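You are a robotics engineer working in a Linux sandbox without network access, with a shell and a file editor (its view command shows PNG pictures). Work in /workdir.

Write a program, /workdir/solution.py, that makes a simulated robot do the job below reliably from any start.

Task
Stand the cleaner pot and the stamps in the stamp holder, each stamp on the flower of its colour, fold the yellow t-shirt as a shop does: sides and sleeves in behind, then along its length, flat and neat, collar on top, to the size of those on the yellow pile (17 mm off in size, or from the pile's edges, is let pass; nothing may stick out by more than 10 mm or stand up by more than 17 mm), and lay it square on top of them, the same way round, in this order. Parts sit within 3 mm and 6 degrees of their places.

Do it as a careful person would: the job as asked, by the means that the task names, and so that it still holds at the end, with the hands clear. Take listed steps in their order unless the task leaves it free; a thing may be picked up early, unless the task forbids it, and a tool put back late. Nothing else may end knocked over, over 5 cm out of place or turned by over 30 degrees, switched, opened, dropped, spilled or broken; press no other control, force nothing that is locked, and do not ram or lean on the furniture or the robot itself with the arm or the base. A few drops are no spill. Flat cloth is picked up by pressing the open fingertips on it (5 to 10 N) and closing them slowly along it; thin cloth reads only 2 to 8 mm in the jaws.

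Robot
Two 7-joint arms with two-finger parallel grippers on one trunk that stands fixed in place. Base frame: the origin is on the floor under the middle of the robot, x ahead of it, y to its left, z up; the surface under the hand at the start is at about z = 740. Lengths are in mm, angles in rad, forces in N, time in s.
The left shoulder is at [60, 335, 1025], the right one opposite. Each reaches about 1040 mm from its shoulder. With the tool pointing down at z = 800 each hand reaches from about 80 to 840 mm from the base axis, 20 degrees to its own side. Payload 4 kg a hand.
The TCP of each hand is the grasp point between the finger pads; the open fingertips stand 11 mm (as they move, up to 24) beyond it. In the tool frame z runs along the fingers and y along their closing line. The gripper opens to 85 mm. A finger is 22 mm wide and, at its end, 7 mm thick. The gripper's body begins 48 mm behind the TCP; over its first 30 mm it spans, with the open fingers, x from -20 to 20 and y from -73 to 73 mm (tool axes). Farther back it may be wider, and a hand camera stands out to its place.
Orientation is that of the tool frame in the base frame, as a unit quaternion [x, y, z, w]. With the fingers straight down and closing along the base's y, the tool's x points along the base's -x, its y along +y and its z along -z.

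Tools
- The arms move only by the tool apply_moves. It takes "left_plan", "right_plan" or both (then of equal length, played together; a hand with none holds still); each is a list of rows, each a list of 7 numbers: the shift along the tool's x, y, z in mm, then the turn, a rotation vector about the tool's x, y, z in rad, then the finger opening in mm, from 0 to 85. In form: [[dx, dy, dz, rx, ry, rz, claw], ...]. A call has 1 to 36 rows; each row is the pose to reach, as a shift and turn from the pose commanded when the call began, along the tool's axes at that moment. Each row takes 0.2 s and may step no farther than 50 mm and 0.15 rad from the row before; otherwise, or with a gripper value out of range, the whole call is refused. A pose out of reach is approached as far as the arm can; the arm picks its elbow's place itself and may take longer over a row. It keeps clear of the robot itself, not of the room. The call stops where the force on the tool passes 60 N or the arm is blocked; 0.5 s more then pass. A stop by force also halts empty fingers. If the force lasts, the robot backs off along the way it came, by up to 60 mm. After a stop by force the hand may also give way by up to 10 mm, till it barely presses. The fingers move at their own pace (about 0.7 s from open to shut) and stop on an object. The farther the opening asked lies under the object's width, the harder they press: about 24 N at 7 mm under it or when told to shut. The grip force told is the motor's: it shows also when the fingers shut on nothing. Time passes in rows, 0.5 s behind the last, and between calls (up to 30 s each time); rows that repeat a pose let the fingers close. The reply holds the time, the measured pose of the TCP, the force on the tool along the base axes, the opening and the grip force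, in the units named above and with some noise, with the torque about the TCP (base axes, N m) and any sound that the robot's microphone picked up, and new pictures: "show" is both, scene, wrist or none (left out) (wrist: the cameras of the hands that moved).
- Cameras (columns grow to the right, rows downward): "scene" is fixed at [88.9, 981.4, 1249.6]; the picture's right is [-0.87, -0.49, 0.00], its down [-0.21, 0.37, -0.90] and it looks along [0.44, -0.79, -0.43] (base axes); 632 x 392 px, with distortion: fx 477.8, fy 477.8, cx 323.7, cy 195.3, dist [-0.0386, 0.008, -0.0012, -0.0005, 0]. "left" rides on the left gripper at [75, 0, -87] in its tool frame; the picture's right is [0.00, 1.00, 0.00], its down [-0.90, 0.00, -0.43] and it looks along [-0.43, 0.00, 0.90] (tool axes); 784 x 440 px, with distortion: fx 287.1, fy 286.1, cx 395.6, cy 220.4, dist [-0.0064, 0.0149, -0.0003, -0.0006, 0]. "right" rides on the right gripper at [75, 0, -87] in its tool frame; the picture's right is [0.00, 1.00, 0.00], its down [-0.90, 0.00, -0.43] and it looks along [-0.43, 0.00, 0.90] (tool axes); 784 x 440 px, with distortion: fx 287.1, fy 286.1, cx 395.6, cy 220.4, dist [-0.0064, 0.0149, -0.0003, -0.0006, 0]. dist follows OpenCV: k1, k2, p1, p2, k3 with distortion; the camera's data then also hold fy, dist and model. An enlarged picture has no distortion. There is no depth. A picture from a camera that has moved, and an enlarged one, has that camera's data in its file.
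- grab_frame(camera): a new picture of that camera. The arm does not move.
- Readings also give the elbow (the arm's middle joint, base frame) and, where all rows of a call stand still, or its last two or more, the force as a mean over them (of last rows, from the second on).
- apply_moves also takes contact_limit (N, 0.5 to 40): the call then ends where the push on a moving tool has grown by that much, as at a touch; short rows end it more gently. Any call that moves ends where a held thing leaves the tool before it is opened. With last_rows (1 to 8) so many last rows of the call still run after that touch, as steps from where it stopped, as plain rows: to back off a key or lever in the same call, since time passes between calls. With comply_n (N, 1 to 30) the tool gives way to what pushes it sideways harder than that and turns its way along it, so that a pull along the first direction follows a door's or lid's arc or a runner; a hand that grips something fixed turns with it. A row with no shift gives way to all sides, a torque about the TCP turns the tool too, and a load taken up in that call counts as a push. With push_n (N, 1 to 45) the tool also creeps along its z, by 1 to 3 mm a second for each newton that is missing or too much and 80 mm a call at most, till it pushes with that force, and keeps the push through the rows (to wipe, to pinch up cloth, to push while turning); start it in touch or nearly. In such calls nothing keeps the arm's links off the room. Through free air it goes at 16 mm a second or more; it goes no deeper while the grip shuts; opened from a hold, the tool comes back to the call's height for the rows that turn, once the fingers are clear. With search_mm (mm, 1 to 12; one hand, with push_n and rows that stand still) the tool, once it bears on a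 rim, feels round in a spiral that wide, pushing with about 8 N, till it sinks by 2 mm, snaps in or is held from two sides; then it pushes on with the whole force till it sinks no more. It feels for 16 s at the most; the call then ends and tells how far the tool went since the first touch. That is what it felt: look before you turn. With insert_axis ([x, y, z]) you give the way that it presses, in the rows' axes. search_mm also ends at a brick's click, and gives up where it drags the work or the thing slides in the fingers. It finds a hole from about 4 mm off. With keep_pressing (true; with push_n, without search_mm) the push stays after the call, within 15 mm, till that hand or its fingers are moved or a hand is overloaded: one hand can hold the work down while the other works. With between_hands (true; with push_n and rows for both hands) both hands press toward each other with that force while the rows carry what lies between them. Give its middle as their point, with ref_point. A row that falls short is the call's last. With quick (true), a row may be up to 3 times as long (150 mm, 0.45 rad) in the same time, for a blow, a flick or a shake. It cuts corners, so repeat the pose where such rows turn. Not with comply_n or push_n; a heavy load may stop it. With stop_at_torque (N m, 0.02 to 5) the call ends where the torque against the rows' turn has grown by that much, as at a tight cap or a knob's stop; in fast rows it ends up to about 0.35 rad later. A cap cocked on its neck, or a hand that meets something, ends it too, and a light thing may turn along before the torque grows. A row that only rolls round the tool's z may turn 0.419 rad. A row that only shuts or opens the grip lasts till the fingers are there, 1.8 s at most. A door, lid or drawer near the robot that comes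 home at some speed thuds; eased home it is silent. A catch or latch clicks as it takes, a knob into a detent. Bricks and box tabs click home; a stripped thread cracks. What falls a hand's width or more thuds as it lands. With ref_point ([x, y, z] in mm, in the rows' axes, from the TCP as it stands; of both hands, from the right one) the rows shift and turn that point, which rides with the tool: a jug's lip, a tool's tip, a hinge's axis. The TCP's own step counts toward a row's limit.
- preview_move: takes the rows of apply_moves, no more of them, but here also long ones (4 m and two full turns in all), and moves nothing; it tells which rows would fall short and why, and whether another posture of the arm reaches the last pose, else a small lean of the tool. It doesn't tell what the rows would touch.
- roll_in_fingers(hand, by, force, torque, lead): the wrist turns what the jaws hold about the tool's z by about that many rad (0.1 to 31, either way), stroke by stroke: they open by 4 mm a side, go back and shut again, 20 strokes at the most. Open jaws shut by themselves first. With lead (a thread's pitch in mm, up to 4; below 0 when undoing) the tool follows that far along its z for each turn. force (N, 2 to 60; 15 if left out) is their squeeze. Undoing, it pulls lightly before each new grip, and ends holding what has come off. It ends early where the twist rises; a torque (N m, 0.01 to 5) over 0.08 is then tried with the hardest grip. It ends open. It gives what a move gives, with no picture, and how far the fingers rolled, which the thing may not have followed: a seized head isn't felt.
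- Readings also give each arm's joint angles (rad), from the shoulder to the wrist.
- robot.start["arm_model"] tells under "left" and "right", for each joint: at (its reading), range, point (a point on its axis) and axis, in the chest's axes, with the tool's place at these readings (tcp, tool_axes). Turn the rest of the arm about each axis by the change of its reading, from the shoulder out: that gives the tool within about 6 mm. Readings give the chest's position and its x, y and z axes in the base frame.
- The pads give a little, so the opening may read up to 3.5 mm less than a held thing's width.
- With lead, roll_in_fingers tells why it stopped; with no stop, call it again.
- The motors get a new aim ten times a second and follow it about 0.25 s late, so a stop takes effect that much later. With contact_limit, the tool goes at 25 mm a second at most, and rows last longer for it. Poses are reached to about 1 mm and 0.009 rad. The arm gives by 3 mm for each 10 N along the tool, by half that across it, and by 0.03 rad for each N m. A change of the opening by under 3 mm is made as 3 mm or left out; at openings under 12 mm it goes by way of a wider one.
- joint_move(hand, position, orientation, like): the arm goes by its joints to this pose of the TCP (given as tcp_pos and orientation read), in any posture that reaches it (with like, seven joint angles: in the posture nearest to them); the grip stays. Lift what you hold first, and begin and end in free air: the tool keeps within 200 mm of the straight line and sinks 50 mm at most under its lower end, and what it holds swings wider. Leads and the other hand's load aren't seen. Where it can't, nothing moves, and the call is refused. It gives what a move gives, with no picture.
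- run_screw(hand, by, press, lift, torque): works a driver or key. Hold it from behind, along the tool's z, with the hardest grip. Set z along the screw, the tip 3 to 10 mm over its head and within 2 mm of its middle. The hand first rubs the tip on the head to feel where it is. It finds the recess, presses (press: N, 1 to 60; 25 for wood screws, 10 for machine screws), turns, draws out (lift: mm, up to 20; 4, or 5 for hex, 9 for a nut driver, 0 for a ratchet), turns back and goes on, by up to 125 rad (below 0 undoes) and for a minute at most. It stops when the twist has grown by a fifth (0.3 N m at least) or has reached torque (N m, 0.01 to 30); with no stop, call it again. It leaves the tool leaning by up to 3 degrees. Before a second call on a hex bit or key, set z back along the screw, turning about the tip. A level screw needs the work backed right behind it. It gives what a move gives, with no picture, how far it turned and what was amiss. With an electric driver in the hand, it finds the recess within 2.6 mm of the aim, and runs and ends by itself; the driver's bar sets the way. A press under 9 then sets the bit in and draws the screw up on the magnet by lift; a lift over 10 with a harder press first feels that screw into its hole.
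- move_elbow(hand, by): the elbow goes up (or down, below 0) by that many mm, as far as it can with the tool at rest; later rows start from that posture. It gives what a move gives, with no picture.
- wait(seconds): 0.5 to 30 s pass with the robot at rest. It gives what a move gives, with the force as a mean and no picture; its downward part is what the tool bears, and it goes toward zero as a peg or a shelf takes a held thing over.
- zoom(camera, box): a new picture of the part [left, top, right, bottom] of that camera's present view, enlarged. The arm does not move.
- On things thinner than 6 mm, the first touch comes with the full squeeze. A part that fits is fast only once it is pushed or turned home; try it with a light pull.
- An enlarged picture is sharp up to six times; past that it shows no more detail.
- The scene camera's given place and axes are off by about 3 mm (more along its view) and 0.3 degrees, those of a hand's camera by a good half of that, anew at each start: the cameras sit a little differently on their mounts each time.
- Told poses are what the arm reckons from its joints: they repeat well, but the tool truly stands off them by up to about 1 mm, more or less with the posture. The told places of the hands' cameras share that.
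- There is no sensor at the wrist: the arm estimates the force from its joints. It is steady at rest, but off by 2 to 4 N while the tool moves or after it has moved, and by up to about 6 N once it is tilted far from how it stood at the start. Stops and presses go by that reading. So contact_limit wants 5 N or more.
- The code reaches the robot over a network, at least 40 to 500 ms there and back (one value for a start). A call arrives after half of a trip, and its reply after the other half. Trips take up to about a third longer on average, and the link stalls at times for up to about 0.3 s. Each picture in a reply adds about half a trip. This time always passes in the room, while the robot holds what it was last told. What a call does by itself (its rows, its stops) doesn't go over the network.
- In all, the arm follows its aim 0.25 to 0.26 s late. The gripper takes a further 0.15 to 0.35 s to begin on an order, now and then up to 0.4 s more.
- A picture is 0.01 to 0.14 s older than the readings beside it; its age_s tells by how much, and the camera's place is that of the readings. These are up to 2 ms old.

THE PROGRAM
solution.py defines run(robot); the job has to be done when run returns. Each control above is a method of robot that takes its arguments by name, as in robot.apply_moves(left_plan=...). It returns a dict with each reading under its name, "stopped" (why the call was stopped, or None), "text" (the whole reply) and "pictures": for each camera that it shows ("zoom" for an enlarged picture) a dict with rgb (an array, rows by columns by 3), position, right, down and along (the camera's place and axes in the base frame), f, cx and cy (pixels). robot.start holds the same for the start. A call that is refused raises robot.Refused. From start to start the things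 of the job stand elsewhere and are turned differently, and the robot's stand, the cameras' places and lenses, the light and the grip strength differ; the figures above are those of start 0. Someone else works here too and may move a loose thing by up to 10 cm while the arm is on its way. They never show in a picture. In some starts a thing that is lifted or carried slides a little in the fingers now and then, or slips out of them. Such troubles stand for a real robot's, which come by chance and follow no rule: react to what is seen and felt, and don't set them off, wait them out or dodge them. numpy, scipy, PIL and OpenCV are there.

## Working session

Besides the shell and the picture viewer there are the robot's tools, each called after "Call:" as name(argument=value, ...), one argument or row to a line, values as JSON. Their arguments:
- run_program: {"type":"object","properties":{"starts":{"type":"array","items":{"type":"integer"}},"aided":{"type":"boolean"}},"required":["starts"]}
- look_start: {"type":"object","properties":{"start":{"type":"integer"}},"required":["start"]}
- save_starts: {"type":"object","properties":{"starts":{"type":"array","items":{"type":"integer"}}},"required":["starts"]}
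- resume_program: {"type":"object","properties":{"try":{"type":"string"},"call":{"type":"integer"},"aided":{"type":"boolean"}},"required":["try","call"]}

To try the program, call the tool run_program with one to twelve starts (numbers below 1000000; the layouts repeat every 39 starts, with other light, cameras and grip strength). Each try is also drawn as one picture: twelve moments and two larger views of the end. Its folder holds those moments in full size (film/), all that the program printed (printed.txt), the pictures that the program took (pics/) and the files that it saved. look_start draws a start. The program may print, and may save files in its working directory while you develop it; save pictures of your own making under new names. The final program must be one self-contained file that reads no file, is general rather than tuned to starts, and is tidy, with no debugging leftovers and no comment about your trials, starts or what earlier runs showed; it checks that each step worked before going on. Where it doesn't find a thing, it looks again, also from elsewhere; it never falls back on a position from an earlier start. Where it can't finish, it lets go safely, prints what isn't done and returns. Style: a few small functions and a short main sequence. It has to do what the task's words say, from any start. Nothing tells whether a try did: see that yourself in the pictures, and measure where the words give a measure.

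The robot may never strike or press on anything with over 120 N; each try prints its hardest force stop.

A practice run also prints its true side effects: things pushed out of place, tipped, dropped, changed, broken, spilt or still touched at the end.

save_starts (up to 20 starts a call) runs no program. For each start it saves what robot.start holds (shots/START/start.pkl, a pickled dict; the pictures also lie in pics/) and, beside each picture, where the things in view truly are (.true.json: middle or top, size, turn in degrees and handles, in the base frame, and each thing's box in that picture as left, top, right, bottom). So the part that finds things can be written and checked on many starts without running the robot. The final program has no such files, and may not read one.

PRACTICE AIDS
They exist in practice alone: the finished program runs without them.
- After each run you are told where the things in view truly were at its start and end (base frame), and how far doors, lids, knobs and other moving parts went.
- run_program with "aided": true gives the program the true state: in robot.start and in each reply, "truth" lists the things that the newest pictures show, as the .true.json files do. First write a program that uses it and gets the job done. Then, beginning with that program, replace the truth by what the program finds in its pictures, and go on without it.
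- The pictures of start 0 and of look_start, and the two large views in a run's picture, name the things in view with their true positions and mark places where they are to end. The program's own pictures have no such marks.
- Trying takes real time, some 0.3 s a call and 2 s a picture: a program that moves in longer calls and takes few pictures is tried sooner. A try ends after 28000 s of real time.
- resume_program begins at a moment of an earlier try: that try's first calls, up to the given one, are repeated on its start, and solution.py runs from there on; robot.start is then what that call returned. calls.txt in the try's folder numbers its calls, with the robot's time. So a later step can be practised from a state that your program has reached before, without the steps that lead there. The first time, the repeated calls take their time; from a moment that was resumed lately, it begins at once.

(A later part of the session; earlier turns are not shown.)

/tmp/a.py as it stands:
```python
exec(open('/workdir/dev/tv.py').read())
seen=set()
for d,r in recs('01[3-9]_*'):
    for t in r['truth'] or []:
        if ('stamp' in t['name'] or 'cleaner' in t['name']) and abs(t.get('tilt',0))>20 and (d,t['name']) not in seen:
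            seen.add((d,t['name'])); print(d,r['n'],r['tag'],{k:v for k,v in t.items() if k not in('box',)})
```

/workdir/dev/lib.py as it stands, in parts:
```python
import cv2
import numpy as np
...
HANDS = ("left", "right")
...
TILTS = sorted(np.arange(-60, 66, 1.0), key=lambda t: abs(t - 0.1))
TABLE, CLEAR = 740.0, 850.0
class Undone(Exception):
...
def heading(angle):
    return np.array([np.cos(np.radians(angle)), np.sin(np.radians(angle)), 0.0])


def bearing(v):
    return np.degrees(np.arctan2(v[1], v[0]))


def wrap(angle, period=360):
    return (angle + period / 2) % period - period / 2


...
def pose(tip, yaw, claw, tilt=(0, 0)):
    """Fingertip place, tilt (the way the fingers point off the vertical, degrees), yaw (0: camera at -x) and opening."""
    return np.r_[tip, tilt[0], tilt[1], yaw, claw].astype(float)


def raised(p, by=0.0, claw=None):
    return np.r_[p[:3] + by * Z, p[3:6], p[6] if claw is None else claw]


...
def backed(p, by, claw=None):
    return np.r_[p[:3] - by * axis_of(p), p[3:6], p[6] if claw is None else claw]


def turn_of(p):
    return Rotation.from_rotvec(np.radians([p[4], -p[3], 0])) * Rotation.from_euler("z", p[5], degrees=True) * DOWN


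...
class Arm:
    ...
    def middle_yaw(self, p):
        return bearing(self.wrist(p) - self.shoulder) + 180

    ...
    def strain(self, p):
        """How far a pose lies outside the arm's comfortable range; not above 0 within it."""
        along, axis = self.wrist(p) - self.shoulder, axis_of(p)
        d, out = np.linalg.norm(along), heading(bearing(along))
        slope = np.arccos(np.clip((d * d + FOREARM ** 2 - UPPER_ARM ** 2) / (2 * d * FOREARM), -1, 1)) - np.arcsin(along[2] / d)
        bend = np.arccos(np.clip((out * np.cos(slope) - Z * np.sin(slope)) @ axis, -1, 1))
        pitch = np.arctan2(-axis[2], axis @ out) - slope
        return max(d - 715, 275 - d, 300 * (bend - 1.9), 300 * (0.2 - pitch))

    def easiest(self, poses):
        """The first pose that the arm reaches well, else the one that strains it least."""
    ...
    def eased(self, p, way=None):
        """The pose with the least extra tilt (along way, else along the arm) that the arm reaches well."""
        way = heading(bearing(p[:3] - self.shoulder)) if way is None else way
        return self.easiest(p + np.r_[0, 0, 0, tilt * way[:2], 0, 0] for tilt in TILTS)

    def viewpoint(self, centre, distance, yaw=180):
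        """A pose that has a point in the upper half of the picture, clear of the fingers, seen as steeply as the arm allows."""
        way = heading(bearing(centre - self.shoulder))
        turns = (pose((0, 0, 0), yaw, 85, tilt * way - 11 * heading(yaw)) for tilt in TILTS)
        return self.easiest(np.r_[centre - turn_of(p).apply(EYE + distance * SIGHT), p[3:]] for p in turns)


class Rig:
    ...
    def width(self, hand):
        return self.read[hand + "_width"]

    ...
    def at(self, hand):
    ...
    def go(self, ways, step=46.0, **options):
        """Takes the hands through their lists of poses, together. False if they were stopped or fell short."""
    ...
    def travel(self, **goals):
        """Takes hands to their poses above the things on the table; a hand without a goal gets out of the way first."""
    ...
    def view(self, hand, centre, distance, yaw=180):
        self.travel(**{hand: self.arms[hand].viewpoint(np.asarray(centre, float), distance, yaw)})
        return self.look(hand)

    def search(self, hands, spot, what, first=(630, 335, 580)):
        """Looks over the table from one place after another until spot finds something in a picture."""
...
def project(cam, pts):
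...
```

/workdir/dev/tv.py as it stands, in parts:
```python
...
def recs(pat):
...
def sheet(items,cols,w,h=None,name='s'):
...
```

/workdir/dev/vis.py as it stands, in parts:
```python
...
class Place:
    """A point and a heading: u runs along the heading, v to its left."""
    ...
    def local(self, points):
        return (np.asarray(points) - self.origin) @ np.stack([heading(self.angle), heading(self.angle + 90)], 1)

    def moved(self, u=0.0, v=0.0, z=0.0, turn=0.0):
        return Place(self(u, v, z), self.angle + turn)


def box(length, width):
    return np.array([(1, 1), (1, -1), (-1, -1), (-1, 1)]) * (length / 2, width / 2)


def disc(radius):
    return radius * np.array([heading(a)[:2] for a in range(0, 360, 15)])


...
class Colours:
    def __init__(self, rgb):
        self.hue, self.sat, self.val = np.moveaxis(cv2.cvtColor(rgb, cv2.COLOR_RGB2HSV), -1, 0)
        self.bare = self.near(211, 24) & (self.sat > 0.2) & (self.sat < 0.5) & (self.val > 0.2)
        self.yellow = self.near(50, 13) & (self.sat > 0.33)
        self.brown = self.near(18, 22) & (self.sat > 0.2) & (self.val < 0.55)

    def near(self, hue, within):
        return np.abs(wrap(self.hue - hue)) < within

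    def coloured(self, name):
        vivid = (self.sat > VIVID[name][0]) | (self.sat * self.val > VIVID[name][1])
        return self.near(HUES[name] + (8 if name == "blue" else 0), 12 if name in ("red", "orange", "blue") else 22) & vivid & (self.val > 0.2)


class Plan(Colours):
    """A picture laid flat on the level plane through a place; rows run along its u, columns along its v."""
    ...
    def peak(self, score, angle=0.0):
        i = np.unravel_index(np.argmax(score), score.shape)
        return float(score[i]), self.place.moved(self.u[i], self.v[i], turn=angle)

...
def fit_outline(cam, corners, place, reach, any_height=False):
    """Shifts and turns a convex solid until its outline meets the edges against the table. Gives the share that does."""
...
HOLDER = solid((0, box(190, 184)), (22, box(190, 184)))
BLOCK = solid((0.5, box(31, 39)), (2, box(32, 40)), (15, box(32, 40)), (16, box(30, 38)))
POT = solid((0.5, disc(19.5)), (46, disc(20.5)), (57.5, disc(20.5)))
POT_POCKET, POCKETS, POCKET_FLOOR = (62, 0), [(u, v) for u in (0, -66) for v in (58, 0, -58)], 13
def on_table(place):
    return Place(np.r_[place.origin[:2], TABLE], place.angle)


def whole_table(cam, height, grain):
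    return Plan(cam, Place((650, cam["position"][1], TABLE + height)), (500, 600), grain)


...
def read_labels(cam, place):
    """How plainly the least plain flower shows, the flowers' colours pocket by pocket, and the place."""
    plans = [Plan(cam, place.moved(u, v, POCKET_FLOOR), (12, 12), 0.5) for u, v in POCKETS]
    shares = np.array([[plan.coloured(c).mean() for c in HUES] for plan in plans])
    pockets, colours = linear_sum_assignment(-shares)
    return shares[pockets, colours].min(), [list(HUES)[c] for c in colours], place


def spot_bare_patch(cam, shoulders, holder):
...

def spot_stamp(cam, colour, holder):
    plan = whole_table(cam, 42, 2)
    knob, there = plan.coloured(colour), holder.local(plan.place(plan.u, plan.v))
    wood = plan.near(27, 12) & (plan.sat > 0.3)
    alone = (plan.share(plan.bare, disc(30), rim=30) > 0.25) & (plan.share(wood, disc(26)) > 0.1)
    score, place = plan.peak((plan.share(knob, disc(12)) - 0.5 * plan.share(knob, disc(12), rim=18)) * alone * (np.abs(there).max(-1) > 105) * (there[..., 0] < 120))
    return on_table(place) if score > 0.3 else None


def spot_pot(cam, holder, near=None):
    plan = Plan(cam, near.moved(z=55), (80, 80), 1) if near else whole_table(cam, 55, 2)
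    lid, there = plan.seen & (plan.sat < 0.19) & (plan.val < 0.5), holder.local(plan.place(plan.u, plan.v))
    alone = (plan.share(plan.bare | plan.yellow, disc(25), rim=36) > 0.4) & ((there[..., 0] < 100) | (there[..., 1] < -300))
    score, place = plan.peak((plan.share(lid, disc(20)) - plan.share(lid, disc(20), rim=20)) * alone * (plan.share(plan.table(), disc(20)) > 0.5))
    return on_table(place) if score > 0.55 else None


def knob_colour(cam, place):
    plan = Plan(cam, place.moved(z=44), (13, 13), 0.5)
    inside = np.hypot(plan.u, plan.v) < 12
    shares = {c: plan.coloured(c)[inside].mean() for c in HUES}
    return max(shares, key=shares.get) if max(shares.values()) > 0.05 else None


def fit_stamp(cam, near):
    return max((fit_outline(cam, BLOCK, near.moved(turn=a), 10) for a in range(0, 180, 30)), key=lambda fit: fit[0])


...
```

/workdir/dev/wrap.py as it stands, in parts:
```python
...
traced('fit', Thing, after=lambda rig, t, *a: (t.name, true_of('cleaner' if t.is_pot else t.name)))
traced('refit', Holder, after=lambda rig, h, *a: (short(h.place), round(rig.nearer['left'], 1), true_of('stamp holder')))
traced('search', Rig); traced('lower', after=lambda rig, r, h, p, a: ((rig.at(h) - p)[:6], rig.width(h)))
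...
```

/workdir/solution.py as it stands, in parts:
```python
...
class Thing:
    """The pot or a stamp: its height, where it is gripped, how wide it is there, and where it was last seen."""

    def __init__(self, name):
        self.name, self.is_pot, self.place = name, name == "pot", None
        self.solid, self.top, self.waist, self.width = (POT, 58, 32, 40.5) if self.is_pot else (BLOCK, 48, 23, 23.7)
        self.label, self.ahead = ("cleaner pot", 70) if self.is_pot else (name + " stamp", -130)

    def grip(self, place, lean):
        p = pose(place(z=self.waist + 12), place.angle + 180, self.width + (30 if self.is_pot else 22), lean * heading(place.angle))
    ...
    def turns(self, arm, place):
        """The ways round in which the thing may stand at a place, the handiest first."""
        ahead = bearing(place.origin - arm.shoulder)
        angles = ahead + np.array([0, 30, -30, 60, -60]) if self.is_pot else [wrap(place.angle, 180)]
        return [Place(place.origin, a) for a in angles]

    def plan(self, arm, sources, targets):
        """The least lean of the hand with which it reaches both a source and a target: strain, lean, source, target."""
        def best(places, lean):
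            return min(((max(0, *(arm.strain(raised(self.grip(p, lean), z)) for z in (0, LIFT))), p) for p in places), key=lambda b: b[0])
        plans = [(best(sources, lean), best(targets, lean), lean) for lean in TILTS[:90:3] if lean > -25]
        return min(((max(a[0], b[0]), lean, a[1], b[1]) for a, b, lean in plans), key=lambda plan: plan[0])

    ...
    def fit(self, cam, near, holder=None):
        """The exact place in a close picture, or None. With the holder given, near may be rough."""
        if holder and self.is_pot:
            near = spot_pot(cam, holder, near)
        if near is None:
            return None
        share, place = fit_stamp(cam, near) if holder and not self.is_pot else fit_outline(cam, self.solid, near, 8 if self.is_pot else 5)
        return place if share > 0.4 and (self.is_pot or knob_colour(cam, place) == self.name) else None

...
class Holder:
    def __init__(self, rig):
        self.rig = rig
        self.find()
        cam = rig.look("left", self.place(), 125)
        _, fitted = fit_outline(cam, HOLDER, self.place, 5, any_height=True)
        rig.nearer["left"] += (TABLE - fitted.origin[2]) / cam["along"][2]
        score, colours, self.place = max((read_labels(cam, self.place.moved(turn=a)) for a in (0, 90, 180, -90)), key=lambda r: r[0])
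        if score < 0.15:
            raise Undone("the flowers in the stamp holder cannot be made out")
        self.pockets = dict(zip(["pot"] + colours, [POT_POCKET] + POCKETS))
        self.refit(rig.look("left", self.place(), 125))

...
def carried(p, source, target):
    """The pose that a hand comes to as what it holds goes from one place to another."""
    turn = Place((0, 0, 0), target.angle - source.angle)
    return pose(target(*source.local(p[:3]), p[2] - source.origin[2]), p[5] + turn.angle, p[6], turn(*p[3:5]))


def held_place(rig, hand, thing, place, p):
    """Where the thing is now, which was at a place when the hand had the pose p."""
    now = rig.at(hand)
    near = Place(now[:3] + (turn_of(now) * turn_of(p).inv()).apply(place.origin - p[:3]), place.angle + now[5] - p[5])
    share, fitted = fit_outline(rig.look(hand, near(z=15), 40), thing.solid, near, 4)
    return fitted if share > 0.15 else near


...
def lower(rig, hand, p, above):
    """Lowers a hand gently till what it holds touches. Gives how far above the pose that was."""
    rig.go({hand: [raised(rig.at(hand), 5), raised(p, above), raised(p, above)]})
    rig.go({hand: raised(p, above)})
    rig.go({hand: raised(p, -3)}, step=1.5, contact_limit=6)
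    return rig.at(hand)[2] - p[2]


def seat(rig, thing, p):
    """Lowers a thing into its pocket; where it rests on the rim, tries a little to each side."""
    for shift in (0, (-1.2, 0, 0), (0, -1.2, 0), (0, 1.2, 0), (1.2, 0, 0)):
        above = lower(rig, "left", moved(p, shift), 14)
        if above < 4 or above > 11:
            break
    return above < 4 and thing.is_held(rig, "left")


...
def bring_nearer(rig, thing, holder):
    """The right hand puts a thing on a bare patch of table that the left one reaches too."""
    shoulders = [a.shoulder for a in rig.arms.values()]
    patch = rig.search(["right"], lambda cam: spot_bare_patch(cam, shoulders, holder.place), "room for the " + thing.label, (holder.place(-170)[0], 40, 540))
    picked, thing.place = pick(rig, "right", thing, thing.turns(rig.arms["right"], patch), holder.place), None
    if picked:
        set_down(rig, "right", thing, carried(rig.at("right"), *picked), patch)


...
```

```bash
cd /workdir && sed -i "s/r\['n'\]/r.get('n')/" /tmp/a.py; python3 /tmp/a.py | cut -c1-330; for s in 161 163 180 193; do grep -A2 "left the tool" runs/018_start$s/log.txt | cut -c1-220; done
```

```text
014_start0 None stamp green {'name': 'blue fabric stamp', 'centre': [564.0, 402.0, 781.0], 'size': [40.0, 32.0, 48.0], 'yaw': -89.0, 'tilt': 21, 'foot_top_z': [752.0, 809.0]}
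014_start13 None pot2 {'name': 'cleaner pot', 'centre': [825.0, -357.0, 760.0], 'size': [41.0, 41.0, 58.0], 'yaw': 35.0, 'tilt': 90, 'foot_top_z': [731.0, 789.0]}
014_start13 None stamp green {'name': 'blue fabric stamp', 'centre': [602.0, 401.0, 781.0], 'size': [40.0, 32.0, 48.0], 'yaw': -87.0, 'tilt': 26, 'foot_top_z': [752.0, 810.0]}
014_start2 None stamp red {'name': 'orange fabric stamp', 'centre': [569.0, 247.0, 781.0], 'size': [40.0, 32.0, 48.0], 'yaw': -91.0, 'tilt': 24, 'foot_top_z': [752.0, 809.0]}
014_start23 None stamp pink {'name': 'purple fabric stamp', 'centre': [775.0, 301.0, 781.0], 'size': [40.0, 32.0, 48.0], 'yaw': -91.0, 'tilt': 21, 'foot_top_z': [752.0, 809.0]}
014_start23 None stamp blue {'name': 'red fabric stamp', 'centre': [713.0, 308.0, 781.0], 'size': [40.0, 32.0, 48.0], 'yaw': -90.0, 'tilt': 24, 'foot_top_z': [752.0, 809.0]}
014_start31 None stamp orange {'name': 'pink fabric stamp', 'centre': [617.0, 405.0, 781.0], 'size': [40.0, 32.0, 48.0], 'yaw': -90.0, 'tilt': 24, 'foot_top_z': [752.0, 809.0]}
014_start37 None stamp orange {'name': 'pink fabric stamp', 'centre': [728.0, 457.0, 781.0], 'size': [40.0, 32.0, 48.0], 'yaw': -90.0, 'tilt': 21, 'foot_top_z': [752.0, 809.0]}
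014_start5 None pot2 {'name': 'cleaner pot', 'centre': [533.0, 224.0, 761.0], 'size': [41.0, 41.0, 58.0], 'yaw': -90.0, 'tilt': 87, 'foot_top_z': [731.0, 791.0]}
014_start5 None stamp blue {'name': 'orange fabric stamp', 'centre': [565.0, 401.0, 781.0], 'size': [40.0, 32.0, 48.0], 'yaw': -89.0, 'tilt': 22, 'foot_top_z': [752.0, 809.0]}
014_start5 None stamp green {'name': 'blue fabric stamp', 'centre': [501.0, 459.0, 782.0], 'size': [40.0, 32.0, 48.0], 'yaw': -93.0, 'tilt': 21, 'foot_top_z': [752.0, 812.0]}
015_start46 151 insert {'name': 'red fabric stamp', 'centre': [506.0, 392.0, 776.0], 'size': [40.0, 32.0, 48.0], 'yaw': 45.0, 'tilt': 97, 'foot_top_z': [756.0, 796.0]}
016_start91 257 insert {'name': 'blue fabric stamp', 'centre': [643.0, 459.0, 784.0], 'size': [40.0, 32.0, 48.0], 'yaw': 21.0, 'tilt': 104, 'foot_top_z': [755.0, 813.0]}
  !! #195 apply_moves fold_shirt/stack/stack stopped in row 13 (left hand): the held thing left the tool; the commanded pose is now the measured one [] [285.1, 240.1, 1369.1] [378.1, -67.0, 1106.9] [399.8, 287.6, 766.7] 
[374s 1185r #196] holds  -> True l aim[  8.5  14.3 271.9  60. ] got[ 2.1 -2.1  3.5] w8.4 elb[ 281  240 1371] r aim[ -3.8  22.9 271.9  60. ] got[-5.9  8.1  6.2] w7.2 elb[ 376  -65 1108]
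[381s 1289r #197] follow  -> True l[ 297.  -217.5  978.    25.4  -12.   185.4] w7.2 r[ 310.7 -352.7  986.9   24.    16.5  185.3] w6.4
  !! #176 apply_moves fold_shirt/stack/stack stopped in row 22 (right hand): the held thing left the tool; the commanded pose is now the measured one [] [236.2, 155.9, 1365.1] [427.8, -139.0, 1097.9] [405.1, 180.2, 769.4
[329s 1040r #177] holds  -> True l aim[ 11.9   8.1 270.6  60. ] got[ 8.  -0.5  3.1] w7.7 elb[ 234  156 1366] r aim[-12.2  13.9 270.6  60. ] got[-6.3  5.8  5.6] w6.7 elb[ 426 -136 1098]
[336s 1139r #178] follow  -> True l[ 361.7 -364.3  988.3   17.   -13.   199.4] w6.7 r[ 407.2 -488.2  994.2    6.6   17.7  199.7] w6.5
  !! #210 apply_moves fold_shirt/stack/stack stopped in row 19 (left hand): the held thing left the tool; the commanded pose is now the measured one [] [280.9, 193.9, 1356.1] [440.0, -164.0, 1095.9] [472.4, 147.0, 768.1]
[438s 1128r #211] holds  -> True l aim[ 12.    0.2 271.1  60. ] got[10.6 -2.9  3.1] w7.2 elb[ 281  196 1357] r aim[ -6.3  13.9 271.1  60. ] got[-8.9  6.8  6. ] w9.7 elb[ 440 -165 1096]
[449s 1293r #213] follow  -> True l[ 563.1 -381.   980.3   16.4  -34.   155.1] w6.8 r[ 513.8 -491.   990.5   16.7    7.7  155.6] w8.4
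  !! #210 apply_moves fold_shirt/stack/stack stopped in row 20 (left hand): the held thing left the tool; the commanded pose is now the measured one [] [285.1, 214.1, 1361.0] [408.0, -110.9, 1112.9] [465.1, 256.7, 768.7]
[499s 1314r #211] holds  -> True l aim[ 11.4   8.8 273.8  60. ] got[13.8  0.4  3.6] w6.8 elb[ 282  213 1362] r aim[  1.5  23.1 273.8  60. ] got[-9.8  7.7  9.4] w7.6 elb[ 408 -110 1112]
[509s 1431r #213] follow  -> True l[ 456.  -247.9  984.5   39.4  -15.3  178.5] w6.4 r[ 453.8 -367.8  993.2   40.5   13.2  178.4] w6.8
```

```bash
cd /workdir && cat > /tmp/a.py <<'E'
exec(open('/workdir/dev/tv.py').read())
items=[]
for pat in ('014_start13','014_start5','015_start46','016_start91'):
  k=0
  for d,r in recs(pat):
    for t in r['truth'] or []:
        if ('stamp' in t['name'] or 'cleaner' in t['name']) and abs(t.get('tilt',0))>60 and k<4 and r['tag']!='snap':
            c=r['cam']; m=project(c,t['centre']); s=70*c['f']/np.linalg.norm(np.array(t['centre'])-c['position'])
            if not(0<m[0]<c['rgb'].shape[1] and 0<m[1]<c['rgb'].shape[0]): continue
            im=cv2.getRectSubPix(np.ascontiguousarray(c['rgb']),(int(2*s),int(2*s)),tuple(map(float,m))); k+=1
            items.append((f"{d} {r.get('n')} {r['tag'][-8:]}",cv2.resize(im,(300,300),interpolation=cv2.INTER_CUBIC)))
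for d,r in recs('019_start197'):
    if r['tag'].endswith('pick') and len(items)<16: items.append(('pick',r['cam']['rgb']))
sheet(items,4,300,300)
E
python3 /tmp/a.py
```

```text
(no output)
```

View /workdir/viz/s.png

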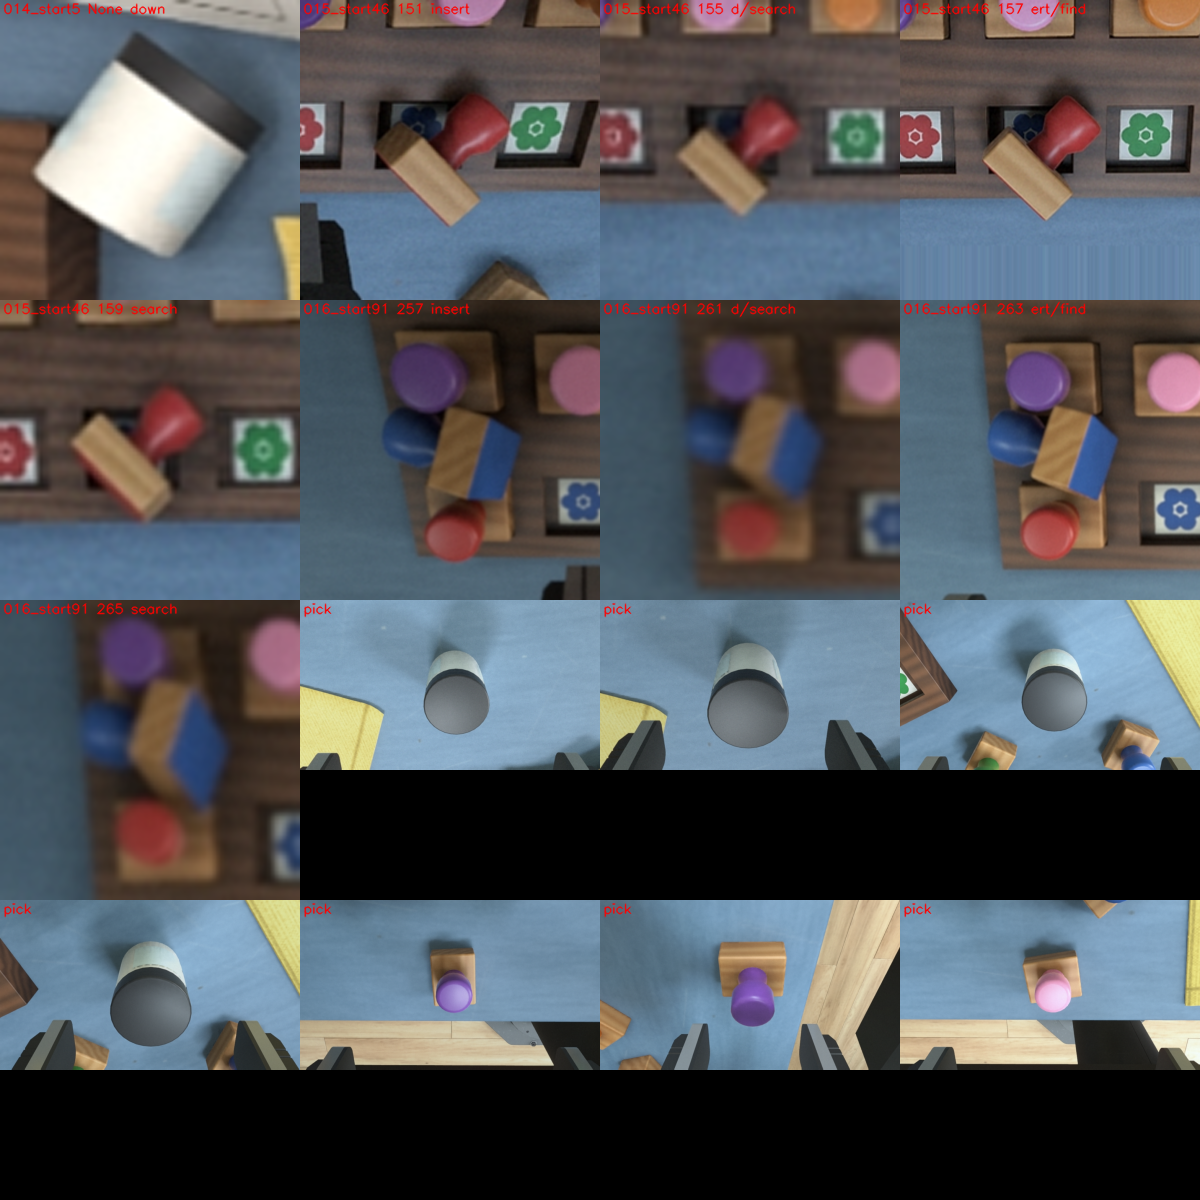

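```bash
cd /workdir && cat > /tmp/a.py <<'E'
exec(open('/workdir/dev/tv.py').read())
items=[]
for pat in ('019_start200','019_start207','019_start232'):
    R=[r for d,r in recs(pat) if r['tag'].endswith('search')]
    a=next(r for r in R if r['hand']=='left'); b=next(r for r in R if r['hand']=='right')
    P_=Place((600,100,742)); A=Plan(a['cam'],P_,(450,800),3); B=Plan(b['cam'],P_,(450,800),3)
    im=np.where(((A.v>-100)&A.seen|~B.seen)[...,None],A.rgb,B.rgb)[::-1,::-1].copy()
    for sy in (335,-335):
        for rad in (500,690): cv2.circle(im,(int((900-sy)/3),int((1050-60)/3)),rad//3,(1,0,0),1)
    items.append((pat,im))
sheet(items,3,534,301)
E
python3 /tmp/a.py
```

```text
(no output)
```

View /workdir/viz/s.png

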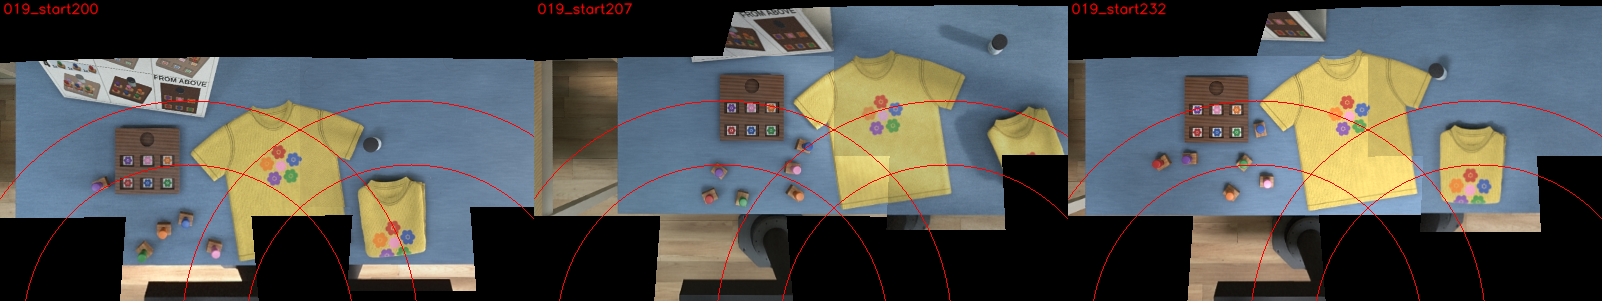

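```bash
cd /workdir && cp -r dev dev_ctx5 && python3 - <<'E'
import re
p='dev/vis.py'; s=open(p).read()
s=s.replace("""        self.brown = self.near(18, 22) & (self.sat > 0.2) & (self.val < 0.55)
""","""        self.brown = self.near(18, 22) & (self.sat > 0.2) & (self.val < 0.55)
        self.wood = self.near(27, 12) & (self.sat > 0.3)
        self.grey = (self.sat < 0.19) & (self.val > 0) & (self.val < 0.5)
""")
s=s.replace("""    wood = plan.near(27, 12) & (plan.sat > 0.3)
    alone = (plan.share(plan.bare, disc(30), rim=30) > 0.25) & (plan.share(wood, disc(26)) > 0.1)""","""    alone = (plan.share(plan.bare, disc(30), rim=30) > 0.25) & (plan.share(plan.wood, disc(26)) > 0.1)""")
s=s.replace("""    lid, there = plan.seen & (plan.sat < 0.19) & (plan.val < 0.5), holder.local(plan.place(plan.u, plan.v))""","""    lid, there = plan.grey, holder.local(plan.place(plan.u, plan.v))""")
s=s.replace("""def spot_stamp(cam""",'''def spot_room(cam, shoulder):
    plan = whole_table(cam, 0, 4)
    away = np.linalg.norm((plan.place(plan.u, plan.v) - shoulder)[..., :2], axis=-1)
    score, place = plan.peak((plan.share(plan.bare, disc(55)) > 0.99) * (plan.share(plan.bare, disc(130)) - np.abs(away - 540) / 1500) * (away < 690))
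    return place if score > 0 else None


def match_lying(plan, name):
    """Where the pot or a stamp lies on its side, heading for its top, and a score up to 1."""
    if name == "pot":
        parts = (plan.grey, box(8, 30) + (8, 0)), ((plan.sat < 0.19) & (plan.val > 0.5), box(40, 32) - (21, 0))
    else:
        parts = (plan.coloured(name), disc(9) + (2, 0)), (plan.wood & (plan.val > 0.4), box(12, 28) - (27, 0))
    return max((plan.peak(np.prod([plan.share(mask, shape, a) for mask, shape in parts], 0), a) for a in range(0, 360, 10)), key=lambda peak: peak[0])


def match_standing(plan, name):
    """Where the lid of the pot or the knob of a stamp shows from above, and a score up to 1."""
    top, shape = (plan.grey, disc(19)) if name == "pot" else (plan.coloured(name), disc(11))
    foot = 1 if name == "pot" else plan.share(plan.wood & (plan.val > 0.4), disc(22)) > 0.2
    return plan.peak((plan.share(top, shape) - 0.5 * plan.share(top, shape, rim=12)) * foot)


def spot_stamp(cam''')
open(p,'w').write(s)

p='dev/lib.py'; s=open(p).read()
s=s.replace("return max(d - 715, 275 - d, 300 * (bend - 1.9), 300 * (0.2 - pitch))","return max(d - 715, 275 - d, 300 * (bend - 1.9), 300 * (0.2 - pitch), 5 * (abs(p[5] - self.middle_yaw(p)) - 150))")
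open(p,'w').write(s)
E
cat > dev/task1.py <<'E'


LIFT = 78


class Thing:
    """The pot or a stamp: its height, where it is gripped, how wide it is there, and where it was last seen."""

    def __init__(self, name):
        self.name, self.is_pot, self.place = name, name == "pot", None
        self.solid, self.top, self.waist, self.width = (POT, 58, 44, 40.5) if self.is_pot else (BLOCK, 48, 35, 23.7)
        self.label, self.ahead = ("cleaner pot", 70) if self.is_pot else (name + " stamp", -130)

    def grip(self, place, lean, height=None, depth=12):
        p = pose(place(z=self.waist if height is None else height), place.angle + 180, self.width + (30 if self.is_pot else 22), lean * heading(place.angle))
        return backed(p, -depth)

    def turns(self, arm, place):
        """The ways round in which the thing may stand at a place, the handiest first."""
        ahead = bearing(place.origin - arm.shoulder)
        angles = ahead + np.array([0, 30, -30, 60, -60]) if self.is_pot else [wrap(place.angle, 180)]
        return [Place(place.origin, a) for a in angles]

    def plan(self, arm, sources, targets):
        """The least lean of the hand with which it reaches both a source and a target: strain, lean, source, target."""
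        def best(places, lean):
            return min(((max(0, *(arm.strain(raised(self.grip(p, lean), z)) for z in (0, LIFT))), p) for p in places), key=lambda b: b[0])
        plans = [(best(sources, lean), best(targets, lean), lean) for lean in TILTS[:90:3] if lean > -25]
        return min(((max(a[0], b[0]), lean, a[1], b[1]) for a, b, lean in plans), key=lambda plan: plan[0])

    def spot(self, cam, holder):
        """Roughly where the thing is, standing on the table or fallen."""
        standing = spot_pot(cam, holder) if self.is_pot else spot_stamp(cam, self.name, holder)
        return standing or (self.spot_fallen(cam, holder) or [None])[0]

    def spot_fallen(self, cam, holder, near=None):
        """The place of its waist and whether it lies, if it lies on its side or stands on the holder; else None."""
        found = []
        for base, lying in ((0, True), (22, True), (18, False)):
            height = base + (self.width / 2 if lying else self.top - 5)
            plan = Plan(cam, near.moved(z=TABLE + height - near.origin[2]), (110, 110), 1) if near else whole_table(cam, height, 2)
            score, place = (match_lying if lying else match_standing)(plan, self.name)
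            if score > 0.6 and (base > 0) == (np.abs(holder.local(place())).max() < 93):
                found.append((score, place if lying else place.moved(z=self.waist - self.top + 5), lying))
        return max(found, key=lambda f: f[0])[1:] if found else None

    def fit(self, cam, near, holder=None):
        """The exact place in a close picture, or None. With the holder given, near may be rough."""
        if holder and self.is_pot:
            near = spot_pot(cam, holder, near)
        if near is None:
            return None
        share, place = fit_stamp(cam, near) if holder and not self.is_pot else fit_outline(cam, self.solid, near, 8 if self.is_pot else 5)
        return place if share > 0.4 and (self.is_pot or knob_colour(cam, place) == self.name) else None

    def stands_at(self, cam, pocket):
        score, top = match_standing(Plan(cam, pocket.moved(z=self.top - 3), (45, 45), 0.5), self.name)
        return score > 0.6 and np.hypot(*pocket.local(top())) < 4

    def is_held(self, rig, hand):
        return abs(rig.width(hand) - self.width) < 3.5


class Holder:
    def __init__(self, rig):
        self.rig = rig
        cam = self.find()
        _, fitted = fit_outline(cam, HOLDER, self.place, 5, any_height=True)
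        rig.nearer["left"] += (TABLE - fitted.origin[2]) / cam["along"][2]
        score, colours, self.place = max((read_labels(cam, self.place.moved(turn=a)) for a in (0, 90, 180, -90)), key=lambda r: r[0])
        if score < 0.15:
            raise Undone("the flowers in the stamp holder cannot be made out")
        self.pockets = dict(zip(["pot"] + colours, [POT_POCKET] + POCKETS))

    def look(self, reach=6):
        """A close picture of the holder, or None if it is not in its place."""
        self.rig.travel(left=self.rig.arms["left"].viewpoint(self.place(), 290))
        cam = self.rig.look("left", self.place(), 125)
        return cam if self.refit(cam, reach) else None

    def find(self, angle=0.0):
        for _ in range(3):
            rough = self.rig.search(["left"], spot_holder, "stamp holder")
            self.place = Place(rough.origin, angle + wrap(rough.angle - angle, 90))
            if cam := self.look(12):
                return cam
        raise Undone("the stamp holder cannot be made out")

    def refit(self, cam, reach=6):
        share, place = fit_outline(cam, HOLDER, self.place, reach)
        if share > 0.25:
            self.place = place
        return share > 0.25

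    def pocket(self, thing):
        return self.place.moved(*self.pockets[thing.name], POCKET_FLOOR)

    def lacks(self, things):
        cam = self.look() or self.find(self.place.angle)
        return [thing for thing in things if not thing.stands_at(cam, self.pocket(thing))]


def carried(p, source, target):
    """The pose that a hand comes to as what it holds goes from one place to another."""
    turn = Place((0, 0, 0), target.angle - source.angle)
    return pose(target(*source.local(p[:3]), p[2] - source.origin[2]), p[5] + turn.angle, p[6], turn(*p[3:5]))


def held_place(rig, hand, thing, place, p):
    """Where the thing is now, which was at a place when the hand had the pose p."""
    now = rig.at(hand)
    near = Place(now[:3] + (turn_of(now) * turn_of(p).inv()).apply(place.origin - p[:3]), place.angle + now[5] - p[5])
    share, fitted = fit_outline(rig.look(hand, near(z=15), 40), thing.solid, near, 4)
    return fitted if share > 0.15 else near


def lift(rig, hand, thing):
    """Shuts the fingers on a thing and lifts it. Gives the pose of the grip, or None, with the fingers open, if it is not held."""
    opening = rig.claw[hand]
    rig.go({hand: [raised(rig.at(hand), claw=0)] * 2})
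    gripped = rig.at(hand)
    if thing.is_held(rig, hand) and rig.go({hand: raised(gripped, LIFT)}) and thing.is_held(rig, hand):
        return gripped
    rig.go({hand: [raised(rig.at(hand), claw=opening)] * 2})
    return None


def pick(rig, hand, thing, targets, holder):
    """Lifts a standing thing. Gives the place where it hangs and the target that suits the grip, or None if it was not there."""
    arm, above = rig.arms[hand], thing.top - thing.waist + 20
    rig.travel(**{hand: arm.eased(pose(thing.place(z=thing.top + 55), 180 + thing.turns(arm, thing.place)[0].angle * thing.is_pot, 85))})
    place = thing.fit(rig.look(hand, thing.place(z=25), 60), thing.place, holder)
    if place is None:
        return None
    _, lean, source, target = thing.plan(arm, thing.turns(arm, place), targets)
    rig.go({hand: [raised(thing.grip(source, lean), z) for z in (LIFT, above + 4)]})
    place = thing.fit(rig.look(hand, source(z=25), 50), source)
    if place is None:
        return None
    place = Place(place.origin, source.angle if thing.is_pot else place.angle)
    grip = thing.grip(place, lean)
    if not rig.go({hand: [raised(grip, above), grip]}, contact_limit=12) or (gripped := lift(rig, hand, thing)) is None:
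        return None
    held = held_place(rig, hand, thing, place, gripped)
    return Place(held.origin, place.angle if thing.is_pot else held.angle), target


def lower(rig, hand, p, above):
    """Lowers a hand gently till what it holds touches. Gives how far above the pose that was."""
    rig.go({hand: [raised(rig.at(hand), 5), raised(p, above), raised(p, above)]})
    rig.go({hand: raised(p, above)})
    rig.go({hand: raised(p, -3)}, step=1.5, contact_limit=6)
    return rig.at(hand)[2] - p[2]


def seat(rig, thing, p):
    """Lowers a thing into its pocket; where it rests on the rim, tries a little to each side."""
    for shift in (0, (-1.2, 0, 0), (0, -1.2, 0), (0, 1.2, 0), (1.2, 0, 0)):
        above = lower(rig, "left", moved(p, shift), 14)
        if above < 4 or above > 11:
            break
    return above < 4 and thing.is_held(rig, "left")


def release(rig, hand, thing):
    p = raised(rig.at(hand), claw=thing.width + (20 if thing.is_pot else 12))
    rig.go({hand: [p, p, raised(p, 45), rig.arms[hand].eased(raised(p, LIFT))]})


def set_down(rig, hand, thing, p):
    """Puts a thing on the table with the hand in the pose p. False if it was lost on the way."""
    rig.travel(**{hand: raised(p, LIFT, 0)})
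    held = thing.is_held(rig, hand)
    if held:
        lower(rig, hand, raised(p, claw=0), 12)
    release(rig, hand, thing)
    return held


def bring_nearer(rig, thing, holder):
    """The right hand puts a thing on a bare patch of table that the left one reaches too. Gives that place, or None."""
    shoulders = [a.shoulder for a in rig.arms.values()]
    patch = rig.search(["right"], lambda cam: spot_bare_patch(cam, shoulders, holder.place), "room for the " + thing.label, (holder.place(-170)[0], 40, 540))
    picked = pick(rig, "right", thing, thing.turns(rig.arms["right"], patch), holder.place)
    return patch if picked and set_down(rig, "right", thing, carried(rig.at("right"), *picked)) else None


def insert(rig, thing, holder):
    """The left hand takes a thing to its pocket; if it does not sink in there, it is put back. False if it was not found standing."""
    picked = pick(rig, "left", thing, [holder.pocket(thing)], holder.place)
    if picked is None:
        return False
    held, lifted = picked[0], rig.at("left")
    rig.travel(left=raised(carried(lifted, held, holder.pocket(thing)), LIFT - POCKET_FLOOR))
    if thing.is_held(rig, "left") and holder.refit(rig.look("left")) and seat(rig, thing, carried(lifted, held, holder.pocket(thing))):
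        release(rig, "left", thing)
    else:
        set_down(rig, "left", thing, raised(lifted, -LIFT))
    return True


def transfer(rig, hand, thing, start, end):
    rig.travel(**{hand: raised(start, LIFT)})
    rig.go({hand: raised(start, 45)})
    rig.go({hand: start}, contact_limit=10)
    return lift(rig, hand, thing) is not None and set_down(rig, hand, thing, end)


def rescue(rig, hand, thing, holder):
    """Takes a fallen thing to a roomy patch of table and, if it lies, turns it upright there. Gives that place, or None."""
    arm, waist = rig.arms[hand], thing.place
    for distance in (320, 220):
        fallen = thing.spot_fallen(rig.view(hand, waist(), distance), holder, waist)
        if fallen is None:
            return None
        waist, lying = fallen
    room = rig.search([hand], lambda cam: spot_room(cam, arm.shoulder), "room for the " + thing.label, (560, 540, 520))
    turns, depth, height = np.arange(-180, 181, 20), thing.width / 4, thing.width / 2 if lying else thing.waist
    start = arm.easiest(arm.eased(thing.grip(waist.moved(turn=wrap(waist.angle, 180) - waist.angle + a), 0, 0, depth)) for a in (0, -180, 180))
    ways = [(carried(start, waist, room.moved(z=height, turn=waist.angle + a)), thing.grip(room.moved(turn=wrap(waist.angle + a)), -30, height, depth)) for a in turns]
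    end, again = min(ways, key=lambda way: max(arm.strain(raised(p, LIFT)) for p in way))
    upright = min((thing.grip(room.moved(turn=a), 60, depth=depth) for a in turns), key=lambda p: arm.strain(raised(p, LIFT)))
    return room if transfer(rig, hand, thing, start, end) and (not lying or transfer(rig, hand, thing, again, upright)) else None


def advance(rig, thing, holder):
    """Takes a thing one step toward its pocket. Gives its new place on the table, if that is known."""
    hands = HANDS[::-1] if thing.is_pot else HANDS
    thing.place = on_table(thing.place or rig.search(hands, lambda cam: thing.spot(cam, holder.place), thing.label, (holder.place(thing.ahead)[0], 335, 540)))
    away = {hand: np.linalg.norm((thing.place.origin - arm.shoulder)[:2]) for hand, arm in rig.arms.items()}
    if away["left"] > 870:
        return bring_nearer(rig, thing, holder) or rescue(rig, "right", thing, holder.place)
    return None if insert(rig, thing, holder) else rescue(rig, min(away, key=away.get), thing, holder.place)


def fill_holder(rig):
    holder = Holder(rig)
    things, tries = [Thing(name) for name in holder.pockets], Counter()
    while lacking := holder.lacks(things):
        thing = lacking[0]
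        tries[thing] += 1
        if tries[thing] > 10:
            raise Undone(f"the {thing.label} is not in the holder")
        thing.place = advance(rig, thing, holder)
    return holder.place
E
sed -i 's/^import cv2$/from collections import Counter\n\nimport cv2/' dev/lib.py; head -8 dev/lib.py
```

```text
from collections import Counter

import cv2
import numpy as np
from scipy.optimize import least_squares, linear_sum_assignment
from scipy.spatial.transform import Rotation

HANDS = ("left", "right")
```

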